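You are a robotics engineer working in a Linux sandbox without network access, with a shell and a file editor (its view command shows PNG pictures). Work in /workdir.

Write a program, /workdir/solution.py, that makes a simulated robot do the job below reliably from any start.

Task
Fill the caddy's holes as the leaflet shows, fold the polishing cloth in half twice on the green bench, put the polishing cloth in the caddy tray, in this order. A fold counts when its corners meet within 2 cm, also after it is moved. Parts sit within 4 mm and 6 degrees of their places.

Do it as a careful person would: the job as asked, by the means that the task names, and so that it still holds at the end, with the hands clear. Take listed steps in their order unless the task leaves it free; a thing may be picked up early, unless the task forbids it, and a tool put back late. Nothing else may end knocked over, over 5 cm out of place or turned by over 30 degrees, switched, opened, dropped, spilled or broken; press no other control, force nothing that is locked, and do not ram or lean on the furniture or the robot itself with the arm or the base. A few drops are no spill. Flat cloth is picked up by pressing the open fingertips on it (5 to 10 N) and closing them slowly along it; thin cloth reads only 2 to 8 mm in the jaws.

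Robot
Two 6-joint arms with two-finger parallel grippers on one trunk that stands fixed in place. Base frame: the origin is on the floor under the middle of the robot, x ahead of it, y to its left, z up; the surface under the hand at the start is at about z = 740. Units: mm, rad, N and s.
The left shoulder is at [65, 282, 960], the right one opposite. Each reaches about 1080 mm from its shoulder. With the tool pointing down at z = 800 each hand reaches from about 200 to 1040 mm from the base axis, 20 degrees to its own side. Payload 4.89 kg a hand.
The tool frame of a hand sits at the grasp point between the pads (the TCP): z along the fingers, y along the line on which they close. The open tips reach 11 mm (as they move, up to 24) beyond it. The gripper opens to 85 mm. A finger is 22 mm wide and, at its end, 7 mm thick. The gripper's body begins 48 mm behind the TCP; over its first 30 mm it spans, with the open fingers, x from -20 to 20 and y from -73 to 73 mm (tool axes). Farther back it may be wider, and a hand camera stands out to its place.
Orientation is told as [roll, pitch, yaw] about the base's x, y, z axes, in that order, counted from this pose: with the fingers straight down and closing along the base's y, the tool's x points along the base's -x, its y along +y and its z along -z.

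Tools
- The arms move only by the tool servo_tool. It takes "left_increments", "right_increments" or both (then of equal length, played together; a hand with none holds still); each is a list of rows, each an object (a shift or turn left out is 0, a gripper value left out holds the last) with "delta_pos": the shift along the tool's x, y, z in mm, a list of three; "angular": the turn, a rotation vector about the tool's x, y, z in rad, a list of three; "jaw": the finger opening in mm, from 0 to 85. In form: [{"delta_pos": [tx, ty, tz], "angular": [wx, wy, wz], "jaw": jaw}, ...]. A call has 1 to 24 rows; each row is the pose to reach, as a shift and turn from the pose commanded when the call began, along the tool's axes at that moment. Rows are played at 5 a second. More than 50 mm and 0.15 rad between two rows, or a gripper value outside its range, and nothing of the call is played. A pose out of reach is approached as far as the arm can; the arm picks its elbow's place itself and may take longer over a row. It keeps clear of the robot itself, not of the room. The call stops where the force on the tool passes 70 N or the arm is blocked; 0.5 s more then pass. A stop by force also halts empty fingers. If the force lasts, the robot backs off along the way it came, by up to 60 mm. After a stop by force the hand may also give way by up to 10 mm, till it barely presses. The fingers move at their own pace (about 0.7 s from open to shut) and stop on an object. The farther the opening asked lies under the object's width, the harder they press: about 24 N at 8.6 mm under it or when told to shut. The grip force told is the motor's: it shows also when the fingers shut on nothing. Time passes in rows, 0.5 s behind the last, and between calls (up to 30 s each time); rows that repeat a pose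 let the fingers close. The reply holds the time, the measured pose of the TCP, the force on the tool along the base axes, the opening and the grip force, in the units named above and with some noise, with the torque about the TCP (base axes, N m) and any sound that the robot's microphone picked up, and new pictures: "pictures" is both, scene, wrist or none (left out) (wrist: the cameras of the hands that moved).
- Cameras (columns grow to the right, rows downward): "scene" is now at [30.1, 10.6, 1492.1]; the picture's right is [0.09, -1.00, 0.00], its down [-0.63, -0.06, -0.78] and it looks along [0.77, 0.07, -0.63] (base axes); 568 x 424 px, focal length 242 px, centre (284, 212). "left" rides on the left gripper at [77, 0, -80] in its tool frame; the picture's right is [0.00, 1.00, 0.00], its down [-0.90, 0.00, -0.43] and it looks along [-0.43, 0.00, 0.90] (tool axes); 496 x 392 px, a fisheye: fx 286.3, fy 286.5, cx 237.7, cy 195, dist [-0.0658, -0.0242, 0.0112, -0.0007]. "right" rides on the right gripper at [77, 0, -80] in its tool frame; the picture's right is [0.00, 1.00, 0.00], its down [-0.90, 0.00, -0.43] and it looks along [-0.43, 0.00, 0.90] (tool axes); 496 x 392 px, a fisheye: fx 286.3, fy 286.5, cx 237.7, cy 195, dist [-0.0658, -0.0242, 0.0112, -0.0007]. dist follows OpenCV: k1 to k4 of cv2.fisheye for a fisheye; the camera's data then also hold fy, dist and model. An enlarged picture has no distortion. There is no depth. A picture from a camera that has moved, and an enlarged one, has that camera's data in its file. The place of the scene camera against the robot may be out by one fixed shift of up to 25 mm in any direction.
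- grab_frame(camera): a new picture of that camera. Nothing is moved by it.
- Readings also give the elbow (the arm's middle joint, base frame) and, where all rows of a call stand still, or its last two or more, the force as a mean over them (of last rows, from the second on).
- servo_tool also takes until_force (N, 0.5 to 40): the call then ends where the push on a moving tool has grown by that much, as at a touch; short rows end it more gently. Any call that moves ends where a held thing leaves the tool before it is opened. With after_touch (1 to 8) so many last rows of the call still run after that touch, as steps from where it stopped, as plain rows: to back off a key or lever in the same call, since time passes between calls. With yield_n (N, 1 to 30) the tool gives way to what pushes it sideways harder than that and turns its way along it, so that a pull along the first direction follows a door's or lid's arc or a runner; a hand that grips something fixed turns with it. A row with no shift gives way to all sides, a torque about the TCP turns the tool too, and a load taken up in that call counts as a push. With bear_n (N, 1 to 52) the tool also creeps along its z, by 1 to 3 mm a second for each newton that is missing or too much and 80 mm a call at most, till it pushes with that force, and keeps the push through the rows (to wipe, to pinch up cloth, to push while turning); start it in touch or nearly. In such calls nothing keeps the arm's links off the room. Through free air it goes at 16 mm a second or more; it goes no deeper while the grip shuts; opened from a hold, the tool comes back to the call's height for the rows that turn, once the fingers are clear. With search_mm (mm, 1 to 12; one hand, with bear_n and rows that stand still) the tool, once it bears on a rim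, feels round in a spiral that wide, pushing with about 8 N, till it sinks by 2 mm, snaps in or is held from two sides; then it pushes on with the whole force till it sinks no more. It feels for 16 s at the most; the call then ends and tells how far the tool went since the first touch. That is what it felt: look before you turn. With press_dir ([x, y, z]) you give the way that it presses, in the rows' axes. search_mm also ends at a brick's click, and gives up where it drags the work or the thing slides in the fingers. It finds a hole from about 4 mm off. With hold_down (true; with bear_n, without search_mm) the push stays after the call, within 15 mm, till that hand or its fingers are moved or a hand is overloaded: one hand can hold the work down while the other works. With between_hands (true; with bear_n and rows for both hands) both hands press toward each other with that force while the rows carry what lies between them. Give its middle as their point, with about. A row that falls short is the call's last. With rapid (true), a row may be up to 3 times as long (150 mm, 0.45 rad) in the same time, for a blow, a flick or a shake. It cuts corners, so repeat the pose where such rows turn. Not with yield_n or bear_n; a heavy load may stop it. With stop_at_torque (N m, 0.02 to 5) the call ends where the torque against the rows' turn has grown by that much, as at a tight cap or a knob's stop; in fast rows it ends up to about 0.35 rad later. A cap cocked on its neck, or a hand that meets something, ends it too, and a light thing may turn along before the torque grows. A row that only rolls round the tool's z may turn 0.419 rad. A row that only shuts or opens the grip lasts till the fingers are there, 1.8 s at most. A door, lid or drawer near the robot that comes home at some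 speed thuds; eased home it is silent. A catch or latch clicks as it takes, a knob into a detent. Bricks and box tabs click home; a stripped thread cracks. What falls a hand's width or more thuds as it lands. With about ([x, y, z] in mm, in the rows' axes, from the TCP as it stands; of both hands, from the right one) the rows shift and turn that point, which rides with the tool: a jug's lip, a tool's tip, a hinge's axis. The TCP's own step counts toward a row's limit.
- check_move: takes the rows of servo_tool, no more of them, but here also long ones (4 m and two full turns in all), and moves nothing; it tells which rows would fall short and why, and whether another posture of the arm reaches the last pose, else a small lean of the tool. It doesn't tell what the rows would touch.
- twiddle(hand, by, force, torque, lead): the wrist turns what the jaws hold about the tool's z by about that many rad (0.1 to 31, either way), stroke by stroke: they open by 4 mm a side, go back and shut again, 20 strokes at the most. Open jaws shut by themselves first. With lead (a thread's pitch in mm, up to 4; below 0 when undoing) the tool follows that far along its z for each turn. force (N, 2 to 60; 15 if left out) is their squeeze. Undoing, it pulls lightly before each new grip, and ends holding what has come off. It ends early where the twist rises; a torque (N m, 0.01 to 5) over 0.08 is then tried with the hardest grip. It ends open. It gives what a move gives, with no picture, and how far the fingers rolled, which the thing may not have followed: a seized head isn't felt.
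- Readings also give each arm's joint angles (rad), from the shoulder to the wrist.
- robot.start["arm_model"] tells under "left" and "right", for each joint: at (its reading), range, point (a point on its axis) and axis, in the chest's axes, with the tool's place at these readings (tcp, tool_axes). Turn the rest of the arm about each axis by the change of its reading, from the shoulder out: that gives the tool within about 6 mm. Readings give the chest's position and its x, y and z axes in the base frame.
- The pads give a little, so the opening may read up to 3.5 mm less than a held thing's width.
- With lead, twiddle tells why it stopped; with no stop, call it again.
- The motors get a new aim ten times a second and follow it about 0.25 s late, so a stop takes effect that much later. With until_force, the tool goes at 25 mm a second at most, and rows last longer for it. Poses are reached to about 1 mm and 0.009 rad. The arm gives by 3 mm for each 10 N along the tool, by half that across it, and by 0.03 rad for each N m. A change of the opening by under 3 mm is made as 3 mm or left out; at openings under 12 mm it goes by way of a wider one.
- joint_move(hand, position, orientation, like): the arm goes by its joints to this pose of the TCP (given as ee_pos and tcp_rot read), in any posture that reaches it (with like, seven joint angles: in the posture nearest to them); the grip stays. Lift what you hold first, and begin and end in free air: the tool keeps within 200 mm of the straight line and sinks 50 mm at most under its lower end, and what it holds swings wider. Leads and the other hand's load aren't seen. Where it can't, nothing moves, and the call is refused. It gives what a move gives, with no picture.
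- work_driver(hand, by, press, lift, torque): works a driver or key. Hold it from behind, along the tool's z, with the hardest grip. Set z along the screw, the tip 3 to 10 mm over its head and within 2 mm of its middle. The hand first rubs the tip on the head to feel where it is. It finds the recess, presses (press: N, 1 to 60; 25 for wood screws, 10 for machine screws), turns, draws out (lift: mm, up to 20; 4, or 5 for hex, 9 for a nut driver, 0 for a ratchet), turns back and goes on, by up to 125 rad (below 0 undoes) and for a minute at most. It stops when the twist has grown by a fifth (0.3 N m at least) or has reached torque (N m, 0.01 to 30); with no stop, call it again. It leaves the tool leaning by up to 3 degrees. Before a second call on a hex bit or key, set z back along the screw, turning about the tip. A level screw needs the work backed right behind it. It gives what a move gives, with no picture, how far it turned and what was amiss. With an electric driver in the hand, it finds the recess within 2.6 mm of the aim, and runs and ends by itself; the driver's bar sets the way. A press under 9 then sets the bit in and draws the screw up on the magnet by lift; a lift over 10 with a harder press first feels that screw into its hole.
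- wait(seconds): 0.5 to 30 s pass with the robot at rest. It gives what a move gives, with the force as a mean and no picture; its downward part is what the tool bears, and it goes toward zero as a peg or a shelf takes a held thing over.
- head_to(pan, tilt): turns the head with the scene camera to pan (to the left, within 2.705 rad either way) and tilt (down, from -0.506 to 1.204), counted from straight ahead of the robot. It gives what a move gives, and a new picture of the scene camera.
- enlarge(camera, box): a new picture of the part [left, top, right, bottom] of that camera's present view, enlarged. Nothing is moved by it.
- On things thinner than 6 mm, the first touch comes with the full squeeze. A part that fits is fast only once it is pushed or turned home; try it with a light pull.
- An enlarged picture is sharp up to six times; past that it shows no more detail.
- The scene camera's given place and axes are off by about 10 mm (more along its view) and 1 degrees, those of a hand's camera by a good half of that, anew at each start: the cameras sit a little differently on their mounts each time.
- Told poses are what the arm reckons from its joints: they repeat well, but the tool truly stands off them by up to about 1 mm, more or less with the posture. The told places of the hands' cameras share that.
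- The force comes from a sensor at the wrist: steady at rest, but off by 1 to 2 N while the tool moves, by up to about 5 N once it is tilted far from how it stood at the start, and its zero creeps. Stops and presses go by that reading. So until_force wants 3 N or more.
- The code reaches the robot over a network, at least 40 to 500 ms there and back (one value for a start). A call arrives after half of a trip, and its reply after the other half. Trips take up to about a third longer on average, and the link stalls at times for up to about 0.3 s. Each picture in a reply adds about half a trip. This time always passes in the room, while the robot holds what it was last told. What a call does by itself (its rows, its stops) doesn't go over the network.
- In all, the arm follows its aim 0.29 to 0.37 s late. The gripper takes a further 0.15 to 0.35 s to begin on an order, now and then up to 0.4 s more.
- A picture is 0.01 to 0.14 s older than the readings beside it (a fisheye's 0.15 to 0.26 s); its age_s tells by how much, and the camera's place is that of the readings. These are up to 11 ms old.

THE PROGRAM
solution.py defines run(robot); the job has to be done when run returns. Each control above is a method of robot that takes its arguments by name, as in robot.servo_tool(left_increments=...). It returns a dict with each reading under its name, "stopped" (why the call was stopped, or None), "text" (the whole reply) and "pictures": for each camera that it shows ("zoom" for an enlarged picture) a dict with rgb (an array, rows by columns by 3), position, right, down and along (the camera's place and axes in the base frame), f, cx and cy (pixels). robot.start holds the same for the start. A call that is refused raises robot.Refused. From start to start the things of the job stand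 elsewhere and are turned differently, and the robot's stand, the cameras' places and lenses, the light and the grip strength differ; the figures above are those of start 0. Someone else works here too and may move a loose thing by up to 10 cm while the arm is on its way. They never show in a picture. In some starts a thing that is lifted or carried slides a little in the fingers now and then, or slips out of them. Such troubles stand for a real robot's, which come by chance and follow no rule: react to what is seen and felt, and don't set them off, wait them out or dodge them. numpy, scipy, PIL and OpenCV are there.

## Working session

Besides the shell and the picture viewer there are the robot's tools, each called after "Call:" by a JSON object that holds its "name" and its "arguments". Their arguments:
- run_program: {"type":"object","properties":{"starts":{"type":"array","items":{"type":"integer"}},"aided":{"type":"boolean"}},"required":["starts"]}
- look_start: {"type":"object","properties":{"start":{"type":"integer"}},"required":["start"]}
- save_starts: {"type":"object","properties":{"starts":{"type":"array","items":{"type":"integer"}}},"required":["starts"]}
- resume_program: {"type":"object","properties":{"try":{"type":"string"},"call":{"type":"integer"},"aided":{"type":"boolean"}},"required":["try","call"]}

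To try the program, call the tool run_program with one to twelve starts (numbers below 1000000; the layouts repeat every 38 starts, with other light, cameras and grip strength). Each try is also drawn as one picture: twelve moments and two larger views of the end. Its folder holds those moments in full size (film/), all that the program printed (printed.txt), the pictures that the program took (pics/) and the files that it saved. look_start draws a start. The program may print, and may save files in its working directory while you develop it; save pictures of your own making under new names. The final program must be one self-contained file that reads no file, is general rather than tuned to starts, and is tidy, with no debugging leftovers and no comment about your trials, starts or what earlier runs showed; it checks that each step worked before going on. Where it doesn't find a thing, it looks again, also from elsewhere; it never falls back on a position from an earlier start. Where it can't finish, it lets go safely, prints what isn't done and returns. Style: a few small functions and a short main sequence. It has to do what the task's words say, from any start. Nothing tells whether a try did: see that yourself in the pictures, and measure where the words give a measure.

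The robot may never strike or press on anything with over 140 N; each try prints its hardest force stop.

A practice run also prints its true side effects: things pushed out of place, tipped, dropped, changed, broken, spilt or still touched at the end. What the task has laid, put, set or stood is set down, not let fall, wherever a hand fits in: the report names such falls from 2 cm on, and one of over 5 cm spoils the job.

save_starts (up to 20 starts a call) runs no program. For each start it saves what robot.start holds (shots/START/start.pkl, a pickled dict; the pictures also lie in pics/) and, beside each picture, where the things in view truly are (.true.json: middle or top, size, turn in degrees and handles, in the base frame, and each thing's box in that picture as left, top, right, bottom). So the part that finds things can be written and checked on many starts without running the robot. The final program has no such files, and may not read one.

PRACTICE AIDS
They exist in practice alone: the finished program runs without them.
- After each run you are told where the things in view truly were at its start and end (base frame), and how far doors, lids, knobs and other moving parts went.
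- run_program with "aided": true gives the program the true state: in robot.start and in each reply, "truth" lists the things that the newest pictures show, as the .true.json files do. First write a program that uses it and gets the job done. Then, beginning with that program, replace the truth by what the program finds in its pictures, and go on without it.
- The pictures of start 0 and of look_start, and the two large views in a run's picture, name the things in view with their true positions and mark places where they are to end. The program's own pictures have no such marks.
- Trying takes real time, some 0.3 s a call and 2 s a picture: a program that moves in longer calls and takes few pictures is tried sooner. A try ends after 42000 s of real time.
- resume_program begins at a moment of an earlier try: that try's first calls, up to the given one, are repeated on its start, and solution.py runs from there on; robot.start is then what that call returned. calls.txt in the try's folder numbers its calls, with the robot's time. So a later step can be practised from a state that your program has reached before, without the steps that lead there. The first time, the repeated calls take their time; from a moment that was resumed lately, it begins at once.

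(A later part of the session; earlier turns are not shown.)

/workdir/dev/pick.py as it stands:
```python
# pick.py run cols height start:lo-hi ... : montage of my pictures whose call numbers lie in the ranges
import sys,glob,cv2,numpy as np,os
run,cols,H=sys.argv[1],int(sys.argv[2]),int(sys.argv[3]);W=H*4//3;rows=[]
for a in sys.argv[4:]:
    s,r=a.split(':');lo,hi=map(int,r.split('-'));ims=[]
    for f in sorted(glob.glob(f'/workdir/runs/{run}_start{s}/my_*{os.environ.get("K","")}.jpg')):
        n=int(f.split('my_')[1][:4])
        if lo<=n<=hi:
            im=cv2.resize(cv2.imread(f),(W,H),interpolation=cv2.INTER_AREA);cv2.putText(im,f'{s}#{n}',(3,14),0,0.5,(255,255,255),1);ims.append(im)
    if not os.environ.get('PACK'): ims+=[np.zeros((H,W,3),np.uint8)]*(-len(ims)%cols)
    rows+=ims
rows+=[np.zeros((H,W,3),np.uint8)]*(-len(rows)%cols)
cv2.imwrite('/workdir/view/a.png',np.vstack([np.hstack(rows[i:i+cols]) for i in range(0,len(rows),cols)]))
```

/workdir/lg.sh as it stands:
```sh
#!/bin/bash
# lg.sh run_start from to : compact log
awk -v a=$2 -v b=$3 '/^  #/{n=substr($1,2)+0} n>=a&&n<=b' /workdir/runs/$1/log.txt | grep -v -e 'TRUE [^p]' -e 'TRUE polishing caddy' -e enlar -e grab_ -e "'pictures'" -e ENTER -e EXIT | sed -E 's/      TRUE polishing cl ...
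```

Call:
{"name": "run_program", "arguments": {"starts": [0,5,8,10,12,17,18,19], "aided": true}}

```text
start 0: the program ran to its end; ended at 1196 s after 521 calls; force stops 0; side effects: none; picture: runs/070_start0/film.png
truly, at the start (base frame, mm): polishing caddy middle [767.0, -276.0, 754.0], turned -172.0 degrees; shellac bottle middle [718.0, -39.0, 798.0], turned -84.0 degrees; oil dropper middle [851.0, 420.0, 791.0], turned -8.0 degrees; beeswax jar middle [902.0, 326.0, 767.0], turned -168.0 degrees; cork block middle [847.0, 226.0, 762.0], turned -57.0 degrees; polishing cloth middle [637.0, 325.0, 760.0], its own corners [[568.0, 421.0, 741.0], [669.0, 353.0, 741.0], [614.0, 224.0, 741.0], [697.0, 249.0, 746.0]], 18% lying open; green bench top [878.0, 80.0, 740.0], turned -90.0 degrees; caddy tray top [761.0, -238.0, 746.0], turned -172.0 degrees
truly, at the end (base frame, mm): polishing caddy middle [767.0, -276.0, 754.0], turned -172.0 degrees; shellac bottle middle [861.0, -374.0, 804.0], turned -106.0 degrees; oil dropper middle [812.0, -380.0, 797.0], turned -78.0 degrees; beeswax jar middle [758.0, -388.0, 773.0], turned 140.0 degrees; cork block middle [700.0, -396.0, 768.0], turned -172.0 degrees; polishing cloth middle [787.0, 85.0, 748.0], its own corners [[623.0, 176.0, 744.0], [801.0, 80.0, 754.0], [800.0, -32.0, 741.0], [869.0, 218.0, 747.0]], 47% lying open; green bench top [878.0, 80.0, 740.0], turned -90.0 degrees; caddy tray top [761.0, -238.0, 746.0], turned -172.0 degrees
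real 2914

start 5: the program ran to its end; ended at 704 s after 307 calls; force stops 0; side effects: none; picture: runs/070_start5/film.png
truly, at the start (base frame, mm): polishing caddy middle [782.0, -483.0, 754.0], turned -61.0 degrees; shellac bottle middle [905.0, -194.0, 798.0], turned -20.0 degrees; oil dropper middle [737.0, -242.0, 791.0], turned -24.0 degrees; beeswax jar middle [755.0, -114.0, 767.0], turned -158.0 degrees; cork block middle [738.0, 207.0, 762.0], turned 136.0 degrees; polishing cloth middle [664.0, 19.0, 754.0], its own corners [[636.0, 133.0, 741.0], [706.0, 52.0, 741.0], [642.0, -95.0, 741.0], [620.0, -77.0, 741.0]], 29% lying open; green bench top [878.0, -120.0, 740.0], turned -90.0 degrees; caddy tray top [748.0, -502.0, 746.0], turned -61.0 degrees
truly, at the end (base frame, mm): polishing caddy middle [782.0, -482.0, 754.0], turned -61.0 degrees; shellac bottle middle [839.0, -360.0, 804.0], turned -20.0 degrees; oil dropper middle [862.0, -402.0, 797.0], turned -70.0 degrees; beeswax jar middle [887.0, -451.0, 773.0], turned 170.0 degrees; cork block middle [917.0, -503.0, 768.0], turned 119.0 degrees; polishing cloth middle [744.0, -505.0, 752.0], its own corners [[781.0, -433.0, 749.0], [759.0, -406.0, 748.0], [761.0, -419.0, 749.0], [783.0, -423.0, 747.0]], 24% lying open; green bench top [878.0, -120.0, 740.0], turned -90.0 degrees; caddy tray top [747.0, -501.0, 746.0], turned -61.0 degrees
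real 1750

start 8: the program ran to its end; ended at 277 s after 118 calls; force stops 0; side effects: none; picture: runs/070_start8/film.png
truly, at the start (base frame, mm): polishing caddy middle [760.0, -347.0, 754.0], turned -49.0 degrees; shellac bottle middle [858.0, -40.0, 798.0], turned -110.0 degrees; oil dropper middle [781.0, 127.0, 791.0], turned -106.0 degrees; beeswax jar middle [984.0, 183.0, 767.0], turned 77.0 degrees; cork block middle [806.0, 207.0, 762.0], turned 166.0 degrees; polishing cloth middle [636.0, 135.0, 758.0], its own corners [[593.0, 227.0, 741.0], [682.0, 177.0, 741.0], [608.0, 34.0, 741.0], [636.0, 56.0, 757.0]], 18% lying open; green bench top [878.0, -20.0, 740.0], turned -90.0 degrees; caddy tray top [730.0, -372.0, 746.0], turned -49.0 degrees
truly, at the end (base frame, mm): polishing caddy middle [760.0, -347.0, 754.0], turned -49.0 degrees; shellac bottle middle [791.0, -216.0, 804.0], turned -113.0 degrees; oil dropper middle [823.0, -251.0, 797.0], turned -166.0 degrees; beeswax jar middle [862.0, -295.0, 783.0], turned 113.0 degrees; cork block middle [806.0, 207.0, 762.0], turned 166.0 degrees; polishing cloth middle [636.0, 135.0, 758.0], its own corners [[593.0, 227.0, 741.0], [682.0, 177.0, 741.0], [608.0, 34.0, 741.0], [636.0, 56.0, 757.0]], 18% lying open; green bench top [878.0, -20.0, 740.0], turned -90.0 degrees; caddy tray top [731.0, -372.0, 746.0], turned -49.0 degrees
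real 329

start 10: the program ran to its end; ended at 680 s after 298 calls; force stops 0; side effects: none; picture: runs/070_start10/film.png
truly, at the start (base frame, mm): polishing caddy middle [743.0, -98.0, 754.0], turned 136.0 degrees; shellac bottle middle [869.0, 162.0, 798.0], turned -70.0 degrees; oil dropper middle [849.0, 419.0, 791.0], turned 77.0 degrees; beeswax jar middle [802.0, 243.0, 767.0], turned -69.0 degrees; cork block middle [954.0, 270.0, 762.0], turned -70.0 degrees; polishing cloth middle [639.0, 262.0, 756.0], its own corners [[622.0, 374.0, 741.0], [683.0, 271.0, 741.0], [604.0, 145.0, 741.0], [646.0, 177.0, 767.0]], 22% lying open; green bench top [878.0, 30.0, 740.0], turned -90.0 degrees; caddy tray top [770.0, -70.0, 746.0], turned 136.0 degrees
truly, at the end (base frame, mm): polishing caddy middle [738.0, -95.0, 754.0], turned 136.0 degrees; shellac bottle middle [721.0, -229.0, 804.0], turned -87.0 degrees; oil dropper middle [686.0, -196.0, 797.0], turned 34.0 degrees; beeswax jar middle [646.0, -159.0, 773.0], turned -88.0 degrees; cork block middle [822.0, 99.0, 775.0], turned -136.0 degrees; polishing cloth middle [639.0, 262.0, 756.0], its own corners [[622.0, 374.0, 741.0], [683.0, 271.0, 741.0], [604.0, 145.0, 741.0], [646.0, 177.0, 767.0]], 22% lying open; green bench top [878.0, 30.0, 740.0], turned -90.0 degrees; caddy tray top [765.0, -67.0, 746.0], turned 136.0 degrees
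real 745

start 12: the program ran to its end; ended at 1108 s after 339 calls; force stops 0; side effects: none; picture: runs/070_start12/film.png
truly, at the start (base frame, mm): polishing caddy middle [785.0, -68.0, 754.0], turned 95.0 degrees; shellac bottle middle [989.0, 117.0, 798.0], turned 68.0 degrees; oil dropper middle [878.0, 110.0, 791.0], turned 128.0 degrees; beeswax jar middle [865.0, 245.0, 767.0], turned 105.0 degrees; cork block middle [863.0, 433.0, 762.0], turned 144.0 degrees; polishing cloth middle [726.0, 307.0, 762.0], its own corners [[700.0, 401.0, 741.0], [776.0, 313.0, 741.0], [674.0, 205.0, 741.0], [718.0, 225.0, 774.0]], 19% lying open; green bench top [928.0, 80.0, 740.0], turned -90.0 degrees; caddy tray top [824.0, -65.0, 746.0], turned 95.0 degrees
truly, at the end (base frame, mm): polishing caddy middle [786.0, -68.0, 754.0], turned 95.0 degrees; shellac bottle middle [685.0, -156.0, 804.0], turned 43.0 degrees; oil dropper middle [681.0, -108.0, 797.0], turned 73.0 degrees; beeswax jar middle [675.0, -52.0, 773.0], turned 85.0 degrees; cork block middle [671.0, 5.0, 768.0], turned 94.0 degrees; polishing cloth middle [813.0, 378.0, 747.0], its own corners [[797.0, 480.0, 741.0], [793.0, 435.0, 745.0], [835.0, 213.0, 746.0], [769.0, 258.0, 741.0]], 34% lying open; green bench top [928.0, 80.0, 740.0], turned -90.0 degrees; caddy tray top [824.0, -65.0, 746.0], turned 95.0 degrees
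real 3294

start 17: the program ran to its end; ended at 1232 s after 520 calls; force stops 0; side effects: none; picture: runs/070_start17/film.png
truly, at the start (base frame, mm): polishing caddy middle [784.0, -255.0, 754.0], turned 89.0 degrees; shellac bottle middle [850.0, -33.0, 798.0], turned -73.0 degrees; oil dropper middle [979.0, 49.0, 791.0], turned 31.0 degrees; beeswax jar middle [792.0, 148.0, 767.0], turned -33.0 degrees; cork block middle [908.0, 193.0, 762.0], turned -3.0 degrees; polishing cloth middle [689.0, 327.0, 761.0], its own corners [[635.0, 410.0, 741.0], [724.0, 376.0, 741.0], [654.0, 218.0, 741.0], [708.0, 222.0, 769.0]], 19% lying open; green bench top [928.0, 80.0, 740.0], turned -90.0 degrees; caddy tray top [822.0, -256.0, 746.0], turned 89.0 degrees
truly, at the end (base frame, mm): polishing caddy middle [784.0, -255.0, 754.0], turned 89.0 degrees; shellac bottle middle [674.0, -331.0, 804.0], turned -79.0 degrees; oil dropper middle [675.0, -283.0, 797.0], turned 74.0 degrees; beeswax jar middle [674.0, -227.0, 773.0], turned -64.0 degrees; cork block middle [677.0, -170.0, 768.0], turned -91.0 degrees; polishing cloth middle [833.0, 60.0, 747.0], its own corners [[903.0, -116.0, 749.0], [826.0, 85.0, 757.0], [871.0, 169.0, 742.0], [656.0, 29.0, 753.0]], 63% lying open; green bench top [928.0, 80.0, 740.0], turned -90.0 degrees; caddy tray top [823.0, -256.0, 746.0], turned 89.0 degrees
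real 2692

start 18: the program ran to its end; ended at 906 s after 352 calls; force stops 0; side effects: none; picture: runs/070_start18/film.png
truly, at the start (base frame, mm): polishing caddy middle [825.0, -229.0, 754.0], turned -11.0 degrees; shellac bottle middle [635.0, -62.0, 798.0], turned -150.0 degrees; oil dropper middle [773.0, 85.0, 791.0], turned 130.0 degrees; beeswax jar middle [878.0, 44.0, 767.0], turned 39.0 degrees; cork block middle [876.0, 253.0, 762.0], turned -138.0 degrees; polishing cloth middle [649.0, 223.0, 760.0], its own corners [[610.0, 324.0, 741.0], [693.0, 234.0, 741.0], [606.0, 121.0, 741.0], [632.0, 142.0, 764.0]], 17% lying open; green bench top [878.0, 30.0, 740.0], turned -90.0 degrees; caddy tray top [817.0, -267.0, 746.0], turned -11.0 degrees
truly, at the end (base frame, mm): polishing caddy middle [825.0, -229.0, 754.0], turned -11.0 degrees; shellac bottle middle [767.0, -108.0, 804.0], turned -146.0 degrees; oil dropper middle [813.0, -117.0, 797.0], turned 104.0 degrees; beeswax jar middle [867.0, -126.0, 773.0], turned 43.0 degrees; cork block middle [926.0, -137.0, 768.0], turned 170.0 degrees; polishing cloth middle [688.0, 190.0, 749.0], its own corners [[692.0, 342.0, 751.0], [621.0, 133.0, 742.0], [581.0, 73.0, 751.0], [701.0, 338.0, 741.0]], 39% lying open; green bench top [878.0, 30.0, 740.0], turned -90.0 degrees; caddy tray top [817.0, -267.0, 746.0], turned -11.0 degrees
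real 1868

start 19: the program ran to its end; ended at 1076 s after 410 calls; force stops 0; side effects: none; picture: runs/070_start19/film.png
truly, at the start (base frame, mm): polishing caddy middle [856.0, -468.0, 754.0], turned 162.0 degrees; shellac bottle middle [897.0, 289.0, 798.0], turned -90.0 degrees; oil dropper middle [708.0, -181.0, 791.0], turned 84.0 degrees; beeswax jar middle [822.0, -176.0, 767.0], turned -60.0 degrees; cork block middle [853.0, 125.0, 762.0], turned 152.0 degrees; polishing cloth middle [678.0, 43.0, 760.0], its own corners [[641.0, 135.0, 741.0], [720.0, 71.0, 741.0], [660.0, -72.0, 741.0], [735.0, -23.0, 758.0]], 18% lying open; green bench top [928.0, -120.0, 740.0], turned -90.0 degrees; caddy tray top [867.0, -431.0, 746.0], turned 162.0 degrees
truly, at the end (base frame, mm): polishing caddy middle [856.0, -468.0, 754.0], turned 162.0 degrees; shellac bottle middle [898.0, -595.0, 804.0], turned -136.0 degrees; oil dropper middle [853.0, -580.0, 797.0], turned 51.0 degrees; beeswax jar middle [800.0, -565.0, 773.0], turned -97.0 degrees; cork block middle [744.0, -546.0, 768.0], turned 162.0 degrees; polishing cloth middle [837.0, 237.0, 753.0], its own corners [[835.0, 193.0, 741.0], [836.0, 189.0, 747.0], [857.0, 264.0, 741.0], [811.0, 238.0, 741.0]], 23% lying open; green bench top [928.0, -120.0, 740.0], turned -90.0 degrees; caddy tray top [867.0, -431.0, 746.0], turned 162.0 degrees
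real 2477
```

```bash
cd /workdir; python3 dev/story.py 070 | cut -c1-1200; python3 dev/offs.py 070
```

```text
0: 
   SITE#133(527,-63) s.17 l0 one s.36 r?w4 s.48 r3 s.9 n(290,19,28) F1#176 L1 R2 n(286,12,0) n(287,21,0) fold1<26 13> s.48 s.48 slide<26 10> s.49 R? fold2<26> s.26 ob(.54,.56,.88) [#240 the cloth does not lie neatly folded] 
   SITE#245(527,-63) s.26 l? one s.27 s.27 r?w3 r? sp235 s.52 r0w30 r0 sp253 s.52 l3 l3 sp255 s.21 l2 l2 one s.23 s.23 r3w16 r3 sp234 s.45 l1w34 l1 s.34 s.34 r3w30 r3 s.24 s.24 l?w3 sp254 s.2 s.19 r3w9 sp254 s.23 s.22 l? sp254 s.38 r3w21 r3 sp255 s.58 l? sp255 s.58 r? s.52 l3 sp255 s.47 (reach#495) (reach#497) (reach#498) (reach#499) r?w45 (reach#500) (reach#503) (reach#505) (reach#506) (reach#507) r?w45 (reach#508) (reach#511) (reach#513) (reach#514) (reach#515) r?w45 (reach#516) [#518 the fingers have missed the cloth] [#520 Not done: the cloth does not lie folded in]
5: 
   SITE#103(526,-90) s.28 l3w3 one s.51 r1 r1 s.46 l0 l0 sp255 s.66 r2 r2 r2w3 s.43 l3 sp254 s.79 n(293,7,16) F1#192 L0 R1 n(284,2,3) n(284,0,4) fold1<10 10> s.42 s.43 slide<7 10> s.43 R? R?w3 R? fold2<34> s.24 s.24 s.24 slide<33> stow<35> s.24 STOWED#306:82.
8: [#21 stopped in row 3 (right hand): the held th] [#74 stopped in row 6 (left hand): the held thi] [#105 stopped in row 11 (right hand): the held t] [#117 Not done: not found: beeswax jar]
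10: [#76 stopped in row 6 (left hand): the held thi] [#123 the cork block is not in the jaws] [#157 stopped in row 10 (left hand): the held th] [#165 the cork block is not where it was] [#173 the cork block is not where it was] [#181 the cork block is not where it was] [#189 the cork block is not where it was] [#197 the cork block is not where it was] [#205 the cork block is not where it was] [#213 the cork block is not where it was] [#221 the cork block is not where it was] [#229 the cork block is not where it was] [#237 the cork block is not where it was] [#245 the cork block is not where it was] [#253 the cork block is not where it was] [#261 the cork block is not where it was] [#269 the cork block is not where it was] [#277 the cork block is not where it was] [#285 the cork block is not where it was] [#293 the cork block is not where it was] [#297 Not done: the cork block is not in its hol]
12: [#51 the beeswax jar is not where it was] 
   SITE#96(579,103) s.18 l2w3 l3w11 one s.27 s.27 one s.29 s.29 one s.29 s.29 one s.29 s.29 one s.29 s.29 one s.29 s.29 one s.29 s.29 one s.29 s.29 one s.29 s.29 one s.29 s.29 one s.29 s.29 one s.29 s.29 one s.29 s.29 one s.29 s.29 one s.29 s.29 one s.29 s.29 one s.29 s.29 one [#233 the cloth does not come to lie flat] 
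   SITE#238(579,103) s.32 l?w3 one s.41 s.41 one s.35 one s.36 one s.36 one s.35 one s.36 one s.36 one s.35 one s.35 one s.35 one s.35 one s.35 one s.35 one s.35 one s.35 one s.35 one s.35 one [#336 the cloth does not come to lie flat] [#338 Not done: the cloth does not lie folded in]
17: [#23 the shellac bottle has slipped from the ja] [#39 stopped in row 5 (right hand): the held th] [#123 stopped in row 13 (left hand): the held th] 
   SITE#150(577,-90) s.19 l0 one s.43 r?w3 [#170 stopped in row 14 (right hand): the held t] one 
   SITE#180(577,-90) s.53 l2 one s.43 r?w3 s.46 r3 r3 s.82 n(277,84,16) L1 L1 R0 R0 s.83 n(291,8,64) L2 R3w4 s.88 n(275,69,13) l1w3 l1w3 one s.42 r2w3 sp254 s.63 l0 s.46 l1w3 sp254 s.41 l0 l0 s.32 r3 sp254 s.71 L1 L1 R2 R2w4 s.74 L0 R3 R3 s.79 n(243,69,22) l? one s.37 r0w10 s.39 l3 l3 sp243 s.45 l? one s.25 s.25 r? sp254 [#517 the cloth does not come to lie flat] [#519 Not done: the cloth does not lie folded in]
18: [#85 the cork block is not where it was] 
   SITE#113(528,25) s.15 l0 one s.32 r2 s.43 r3 s.88 n(293,37,7) F1#156 L1w2 R2w2 n(288,8,0) n(287,6,0) fold1<21 9> s.46 s.46 slide<20 9> s.46 R? R? fold2<34> s.26 s.26 s.26 slide<38> stow<39> s.26 ob(.57,.52,.87) [#262 the cloth does not lie neatly folded] 
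   SITE#267(529,25) s.26 r2 one s.41 l?w2 l?w2 s.5 l3 s.91 n(288,39,29) F1#311 L0w3 L0 R1 R? n(286,0,11) n(284,0,5) fold1<14 73> s.38 ob(.41,1.01,.91) [#349 the cloth does not lie neatly folded] [#351 Not done: the cloth does not lie folded in]
19: [#21 stopped in row 4 (left hand): the held thi] [#36 stopped in row 4 (left hand): the held thi] 
   SITE#150(577,-90) s.17 l0w30 l0 one s.45 r2 r2 s.37 l3 s.91 n(290,24,1) F1#201 L0 R1 n(285,0,2) n(286,0,0) fold1<13 18> s.41 s.4 s.4 slide<15 18> s.39 R? fold2<33> s.22 ob(.51,.5,.88) [#272 the cloth does not lie neatly folded] 
   SITE#277(577,-90) s.22 l?w3 one s.24 s.24 one s.24 s.24 one s.24 s.24 one s.23 s.23 one s.24 s.23 one s.24 s.24 one s.24 s.24 one s.24 s.24 one s.23 s.23 one s.24 s.23 one s.24 s.23 one s.23 s.23 one s.24 s.23 one s.23 s.23 one s.24 s.23 one s.24 s.23 one s.24 s.23 one [#407 the cloth does not come to lie flat] [#409 Not done: the cloth does not lie folded in]
070_0   f1 L(-20  14) R( -4 -12) sl L(-20  15) R( -5  -7) f2 L( -6  22) R( -1  22) RL(  4   3   4) <26>
070_5   f1 L( -0 -10) R(  7  -8) sl L( -3  -6) R(  5  -9) f2 L( -4  -9) R(  5   9) RL( -7  24   2) <34> sl<33> stow<35>
070_18   f1 L(-17 -11) R( -8  -5) sl L(-16 -11) R( -7   4) f2 L(-13  -8) R(  3  21) RL( 14   8  12) <34> sl<38> stow<39> 
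   f1 L(  0  10) R( 71 -15)
070_19   f1 L(-13   3) R( 17  -3) sl L(-15   3) R( 16   2) f2 L( -6  -2) R( -9  14) RL( -6  24   4) <33>
```

```bash
cd /workdir && ./lg.sh 070_start19 200 232; PACK=1 K='[sztpc]' python3 dev/pick.py 070 7 230 19:215-272 5:208-300
```

```text
  #200 L2 [901 189 772] a-90 w29 
   T 636,213,744 | 637,-78,741 | 926,-67,749 | 914,178,763
  #201 L9 [900 189 922] a-90 w29 
   T 636,213,744 | 637,-78,741 | 926,-67,749 | 918,188,758
NEAT 290 24 1.36
  #202 L16 [668 179 848] a-45 w29 R16 [541 -520 1119] a0 w30 
CLOSE [636 212] (637,213) d17 off[  1. 282.]
  #204 L6 [655 192 797] a-93 w29 
  #205 L7 [656 192 766] a-93 F[-0.3 0.6 0.4] w29 {'until_force': 6}
   T 636,214,743 | 637,-78,741 | 926,-67,749 | 918,188,758
  #206 L14 [670 191 765] a-93 F[0.3 0.4 6.2] w2.0 {'bear_n': 7}
   T 659,212,741 | 632,-70,741 | 923,-75,747 | 918,196,758
  #207 L2 [670 191 767] a-93 w2.0 
   T 678,212,741 | 632,-70,741 | 923,-75,747 | 918,196,758
  #208 R14 [667 -44 849] a47 w30 
   T 678,213,741 | 632,-70,741 | 923,-75,747 | 918,196,758
CLOSE [637 -77] (632,-70) d0 off[  0. 286.]
  #210 R6 [655 -49 796] a90 w30 
  #211 R6 [654 -49 767] a90 F[-0.2 0.4 -0.1] w30 {'until_force': 6}
  #212 R14 [668 -48 764] a90 F[-2.1 0.6 7.6] w1.6 {'bear_n': 7}
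   T 675,213,741 | 659,-68,741 | 921,-80,743 | 918,196,758
  #213 R2 [668 -49 766] a90 w1.6 
   T 675,213,741 | 657,-67,741 | 921,-80,743 | 918,196,758
  #214 L12 [602 188 1091] a-90 w2.0 R12 [600 -46 1091] a90 w1.6 
   T 598,207,1049 | 589,-61,1060 | 647,-83,816 | 630,193,819
   T 598,207,1049 | 589,-61,1060 | 640,-84,815 | 622,193,819
  #216 L24 [729 222 963] a-120 w2.0 R24 [611 19 964] a60 w1.6 
   T 731,242,920 | 597,16,930 | 573,14,686 | 630,276,741
  #217 L13 [813 173 881] a-120 w2.0 R13 [696 -29 881] a60 w1.6 
   T 818,191,837 | 683,-34,847 | 595,-11,746 | 743,236,741
   T 819,191,836 | 683,-34,846 | 595,-11,746 | 743,236,741
CLOSE [756 243] (743,234) d0 off[ 2. 87.]
CLOSE [607 -13] (595,-10) d2 off[ 1. 91.]
FREE [ -6.4 133   2. ] [ -12 -152.     2. ]
NEAT 285 0.0 1.89
  #219 L4 [777 183 856] a-121 w2.0 R4 [654 -17 856] a59 w1.6 
   T 784,201,812 | 642,-21,821 | 595,-11,746 | 743,236,741
   T 784,201,812 | 642,-21,821 | 594,-11,746 | 743,236,741
CLOSE [746 238] (743,234) d0 off[ 2. 52.]
CLOSE [591 -15] (595,-11) d1 off[ 2. 48.]
FREE [  0.1 143   2. ] [   1.  -143    2. ]
NEAT 286 0.0 0.5
  #221 L10 [753 203 773] a-121 w2.0 R10 [625 -4.2 768] a59 w1.6 
   T 750,223,741 | 609,-4,743 | 593,-8,742 | 742,237,741
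  #222 L14 [738 212 765] a-121 F[1.0 -0.1 4.3] w32 R14 [613 3.7 764] a59 F[0.5 -0.9 5.1] w32 {'bear_n': 5}
   T 724,230,741 | 607,1,745 | 594,-8,743 | 733,241,741
  #223 L4 [738 212 854] a-121 w32 R4 [612 3.4 852] a59 w31 
   T 723,230,741 | 603,2,746 | 592,-11,741 | 732,240,741
  #224 L14 [730 78 1172] [  0   3 -17] w32 R14 [539 -519 1120] a0 w31 
SHEET 0.41 (732,239) d2 (703,-80) d7 (594,-11) d6 (836,188) d12
OBLONG 0.44 1.02 0.41 0.91 130 303
  #226 L14 [716 80 784] a2 w60 
  #227 L9 [717 80 761] a2 F[0.3 0.2 1.5] w60 {'until_force': 4} stopped in row 9 (left hand): touch
   T 723,228,741 | 603,2,745 | 592,-12,741 | 732,240,741
  #228 L8 [717 80 760] a2 F[-0.5 0.4 4.7] w60 {'bear_n': 5}
   T 723,228,741 | 603,2,745 | 592,-12,741 | 732,240,741
  #229 L7 [679 107 760] a-2 F[1.4 -0.1 5.1] w60 {'bear_n': 5}
   T 697,253,741 | 563,28,745 | 553,13,740 | 708,264,741
  #230 L3 [678 107 838] a-2 w60 
   T 696,254,741 | 562,29,745 | 552,14,741 | 706,265,741
  #231 L8 [697 97 1172] [  0   6 -16] w60 R8 [539 -519 1119] a0 w31 
SHEET 0.4 (557,13) d4 (664,-50) d7 (706,263) d4 (805,204) d10
OBLONG 0.43 1.01 0.4 0.94 127 298
```

View /workdir/view/a.png

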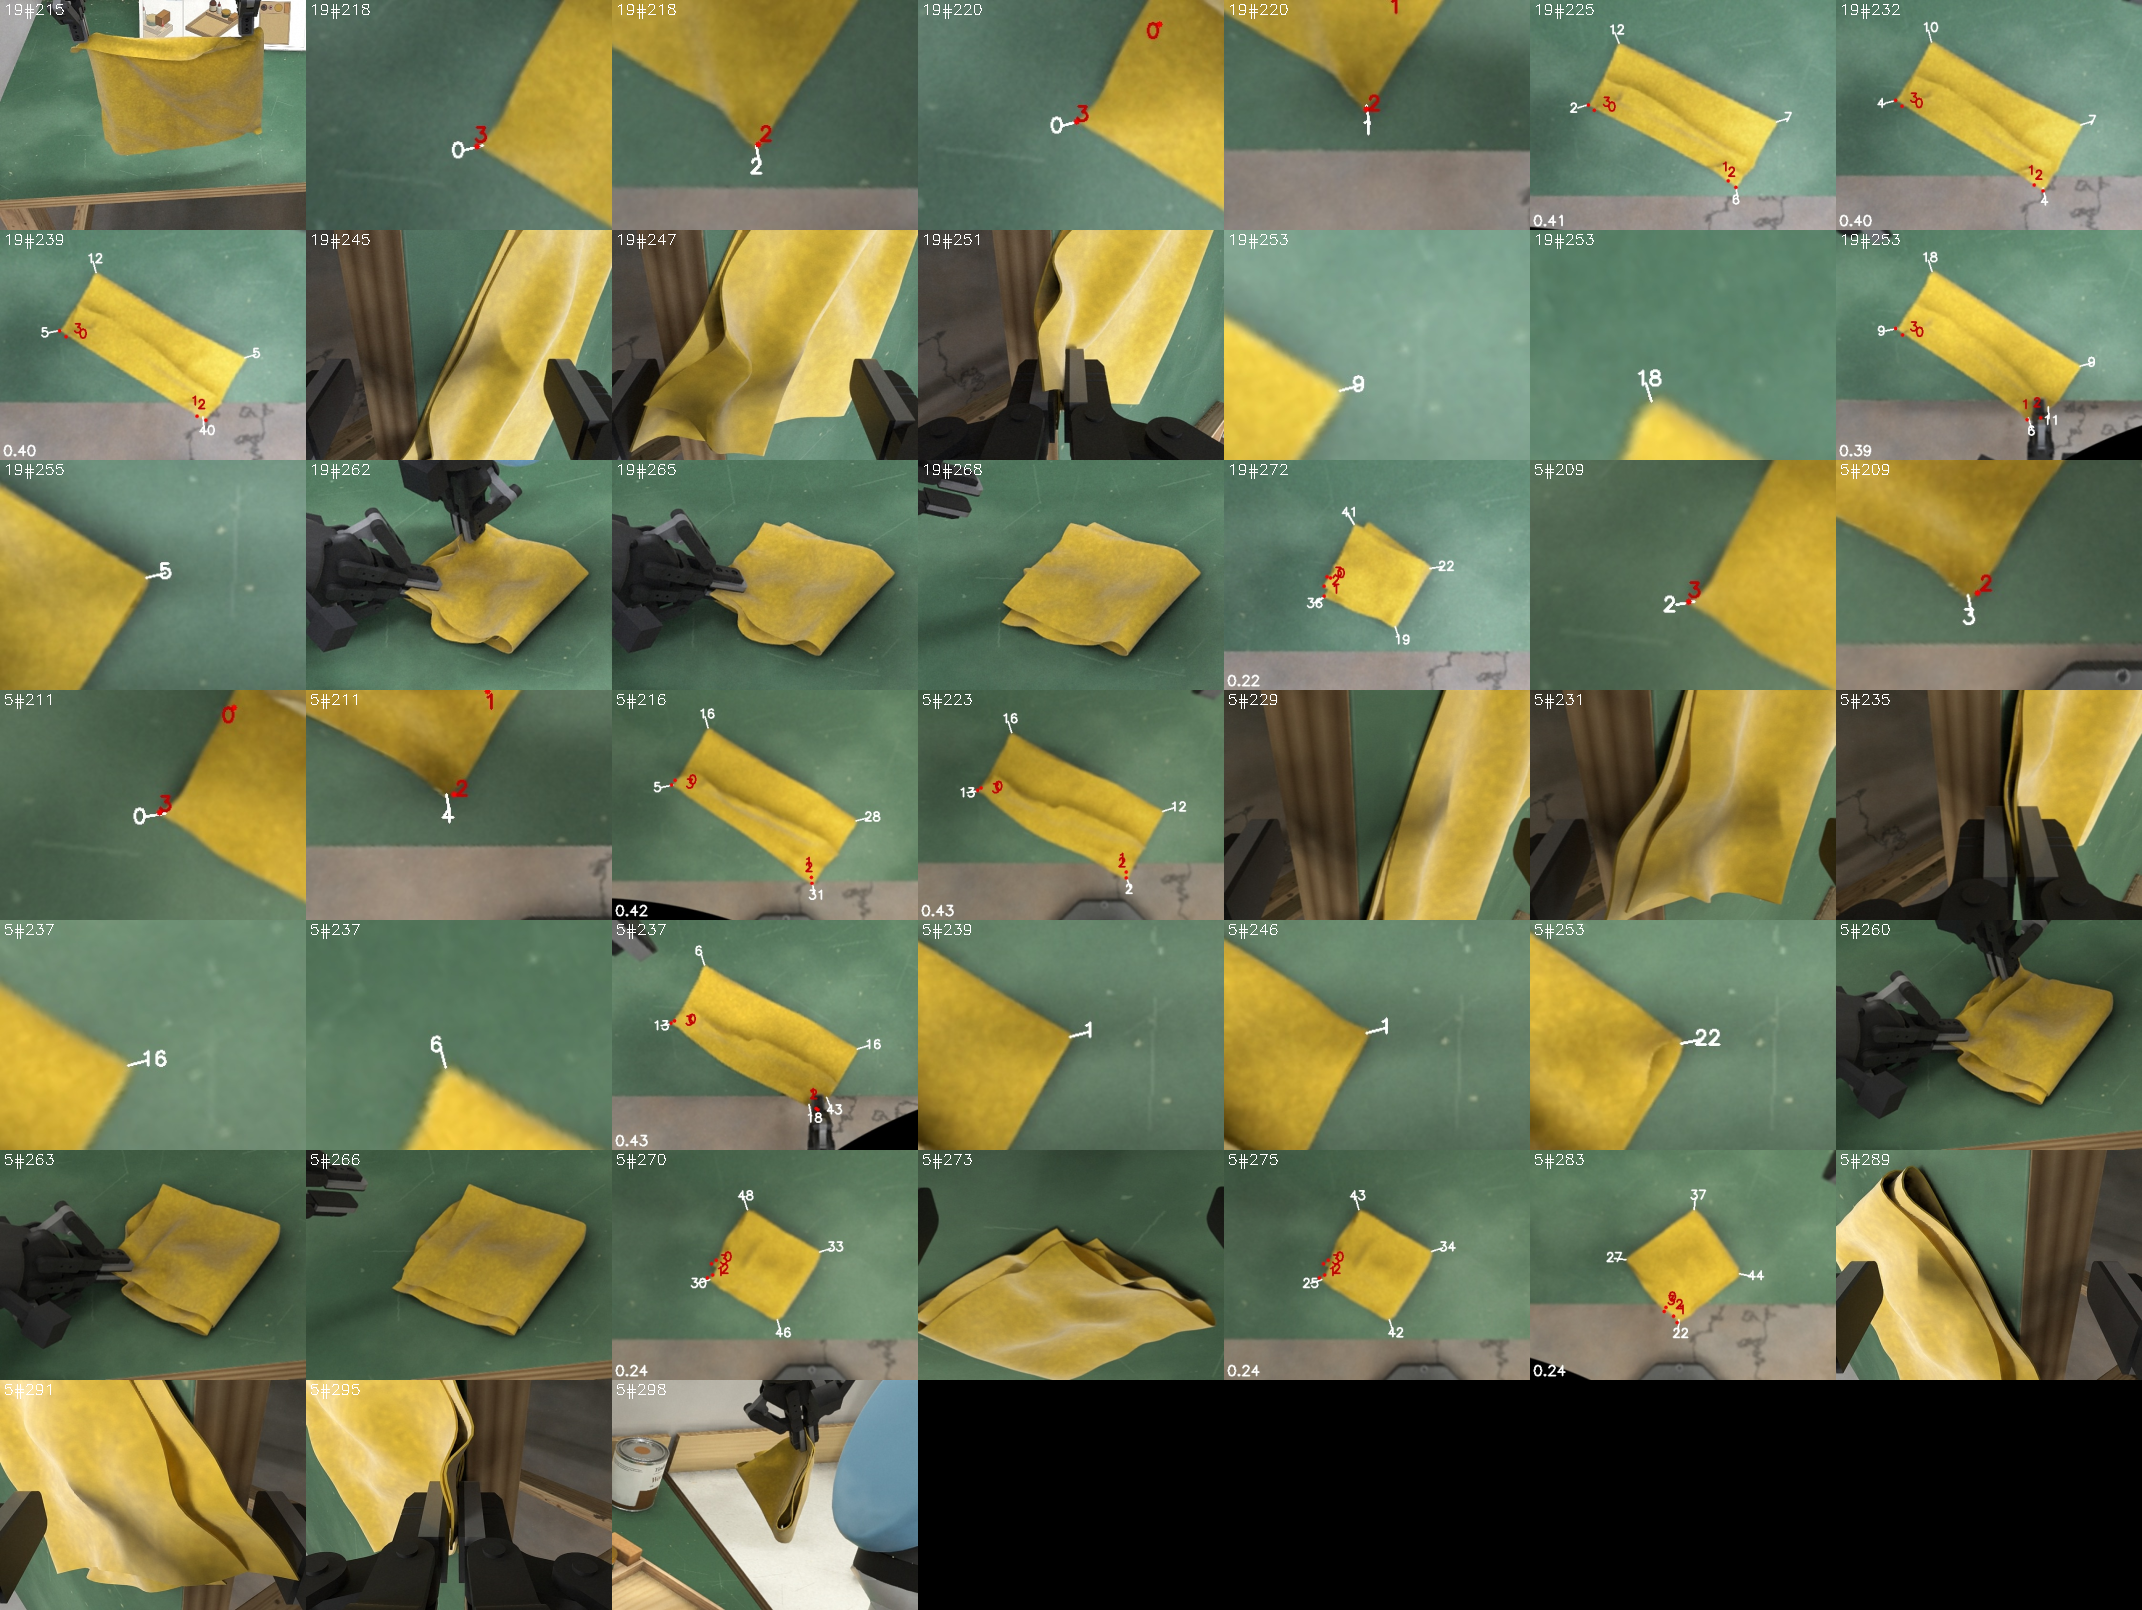

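```bash
cd /workdir; ls -lt old | head -20; grep -l "def clamp" old/*; for f in old/g_cloth*; do echo "== $f"; sed -n '/^def first_fold/,/^def /p' $f | grep -c clamp; done; python3 dev/offs.py 061 063 | cut -c1-150; cat dev/f1.py
```

```text
total 368
-rw-r--r-- 1 agent agent 25893 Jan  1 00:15 g_cloth_067.py
-rw-r--r-- 1 agent agent 26061 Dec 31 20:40 g_cloth_v13.py
-rw-r--r-- 1 agent agent  6589 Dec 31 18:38 e_rig_v12.py
-rw-r--r-- 1 agent agent 24644 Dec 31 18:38 g_cloth_v12.py
-rw-r--r-- 1 agent agent 24645 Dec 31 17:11 g_cloth_v11.py
-rw-r--r-- 1 agent agent 14715 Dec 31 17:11 f_parts_v2.py
-rw-r--r-- 1 agent agent 23596 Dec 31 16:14 g_cloth_v10.py
-rw-r--r-- 1 agent agent 23752 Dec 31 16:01 g_cloth_v9.py
-rw-r--r-- 1 agent agent  2068 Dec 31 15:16 x_flip.py
-rw-r--r-- 1 agent agent 22458 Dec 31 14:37 g_cloth_v8.py
-rw-r--r-- 1 agent agent 22948 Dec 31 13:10 g_cloth_v7.py
-rw-r--r-- 1 agent agent 22405 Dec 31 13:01 g_cloth_v6.py
-rw-r--r-- 1 agent agent 14349 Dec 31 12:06 f_parts_v1.py
-rw-r--r-- 1 agent agent 19994 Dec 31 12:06 g_cloth_v5.py
-rw-r--r-- 1 agent agent 17863 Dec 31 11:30 g_cloth_v4.py
-rw-r--r-- 1 agent agent 17946 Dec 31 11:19 g_cloth_v3.py
-rw-r--r-- 1 agent agent 16333 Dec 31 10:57 g_cloth_v2.py
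-rw-r--r-- 1 agent agent 12060 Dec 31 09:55 g_cloth_v1.py
drwxr-xr-x 2 agent agent  4096 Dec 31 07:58 src1
old/g_cloth_067.py
old/g_cloth_v10.py
old/g_cloth_v11.py
old/g_cloth_v12.py
old/g_cloth_v13.py
old/g_cloth_v3.py
old/g_cloth_v4.py
old/g_cloth_v5.py
old/g_cloth_v6.py
old/g_cloth_v7.py
old/g_cloth_v8.py
old/g_cloth_v9.py
== old/g_cloth_067.py
0
== old/g_cloth_v1.py
0
== old/g_cloth_v10.py
0
== old/g_cloth_v11.py
0
== old/g_cloth_v12.py
0
== old/g_cloth_v13.py
1
== old/g_cloth_v2.py
0
== old/g_cloth_v3.py
0
== old/g_cloth_v4.py
0
== old/g_cloth_v5.py
0
== old/g_cloth_v6.py
0
== old/g_cloth_v7.py
0
== old/g_cloth_v8.py
0
== old/g_cloth_v9.py
0
061_5   f1 L(  2 -10) R(  8  -4) sl L(  2  -9) R(  2  10)
061_22   f1 L( -4  -4) R(  4  -3) sl L( -6  -4) R(  1  -0) f2 L(  0  -3) R( -3   2) RL(  3  13  10) <18> sl<20> stow<20>
061_29   f1 L(-11  -5) R( -0  -4) sl L(-11  -4) R( -6   4) f2 L(-12   1) R(  3   4) RL( 16  13   7) <28> sl<29> stow<146>
061_30   f1 L(-23 -31) R(  2 -12) sl L(-25 -28) R( -8   5) f2 L(-23 -24) R( -3   7) RL( 28  13  10) <48> sl<47> stow<49>
063_10   f1 L( -2  -5) R(  0   1) sl L( -2  -6) R( -2   1)
063_35   f1 L( -7   5) R( 11   1) sl L( -7   6) R(  7  10) f2 L( -7   2) R(  3   3) RL( 41 -49  -5) <68>
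063_36   f1 L( -4  -6) R( 14   9) sl L( -5  -6) R( 13  12) f2 L( -5  -6) R(-12  17) RL(  2  18   8) <32> 
   f1 L(-21   2) R(-11  -9) sl L(-21   2) R(-14  -1) f2 L(-16   4) R( 28   7) RL( -7   7   6) <34> sl<39> stow<37>
# f1.py RUN: first fold's landing. Corners (top, bottom) from the hand at landing; x towards the crease, y outwards
import sys,glob,re,ast,numpy as np
f_=lambda v:'('+' '.join(f'{x:3.0f}' for x in v+0.01)+')'
for run in sys.argv[1:]:
  for f in sorted(glob.glob(f'/workdir/runs/{run}_start*/log.txt'),key=lambda f:int(f.split('start')[1].split('/')[0])):
    L=open(f).read().split('\n');C=None;hist=[]
    for l in L:
        if l.startswith('  #'): hist.append([l,C])
        if 'TRUE polishing cloth' in l:
            C=np.array(ast.literal_eval(l[l.index('[['):l.index(']]')+2]),float)
            if hist: hist[-1][1]=C
        if l.startswith('FREE'):
            z=np.argsort(-C[:,2]);y=lambda k:C[k,1];i0=len(hist)-1
            order=[max(z[:2],key=y),max(z[2:],key=y),min(z[:2],key=y),min(z[2:],key=y)]
        if l.startswith('EXIT first_fold'):
            for h,s,o in (('L',1,order[:2]),('R',-1,order[2:])):
                def hand(i):
                    m=re.search(rf' {h}\d+ \[([^\]]*)\] \[([^\]]*)\] F\[([^\]]*)\] w([\d.]+)',hist[i][0]);return [np.array(m[k].split(),float) for k in (1,2,3,4)]
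                P,A,F,w=hand(i0+1);a=np.radians(A[2]+s*90);R=np.array([[np.cos(a),np.sin(a),0],[-s*np.sin(a),s*np.cos(a),0],[0,0,1]]).T
                O=np.r_[P[:2],740]
                print(f.split('/')[3][9:].rjust(2),h,A[:2],f'w{w[0]} air',f_((hist[i0][1][o[0]]-hand(i0)[0]+(0,0,24))@R),*['| '+f_((hist[i][1][o[0]]-O)@R)+f_(((hist[i][1][o[1]]-O)@R)[:2]) for i in (i0+1,i0+2,len(hist)-1)],'z',hand(i0+2)[0][2]-764,'F',hand(i0+2)[2]@R//0.1/10)grep: old/src1: Is a directory
```

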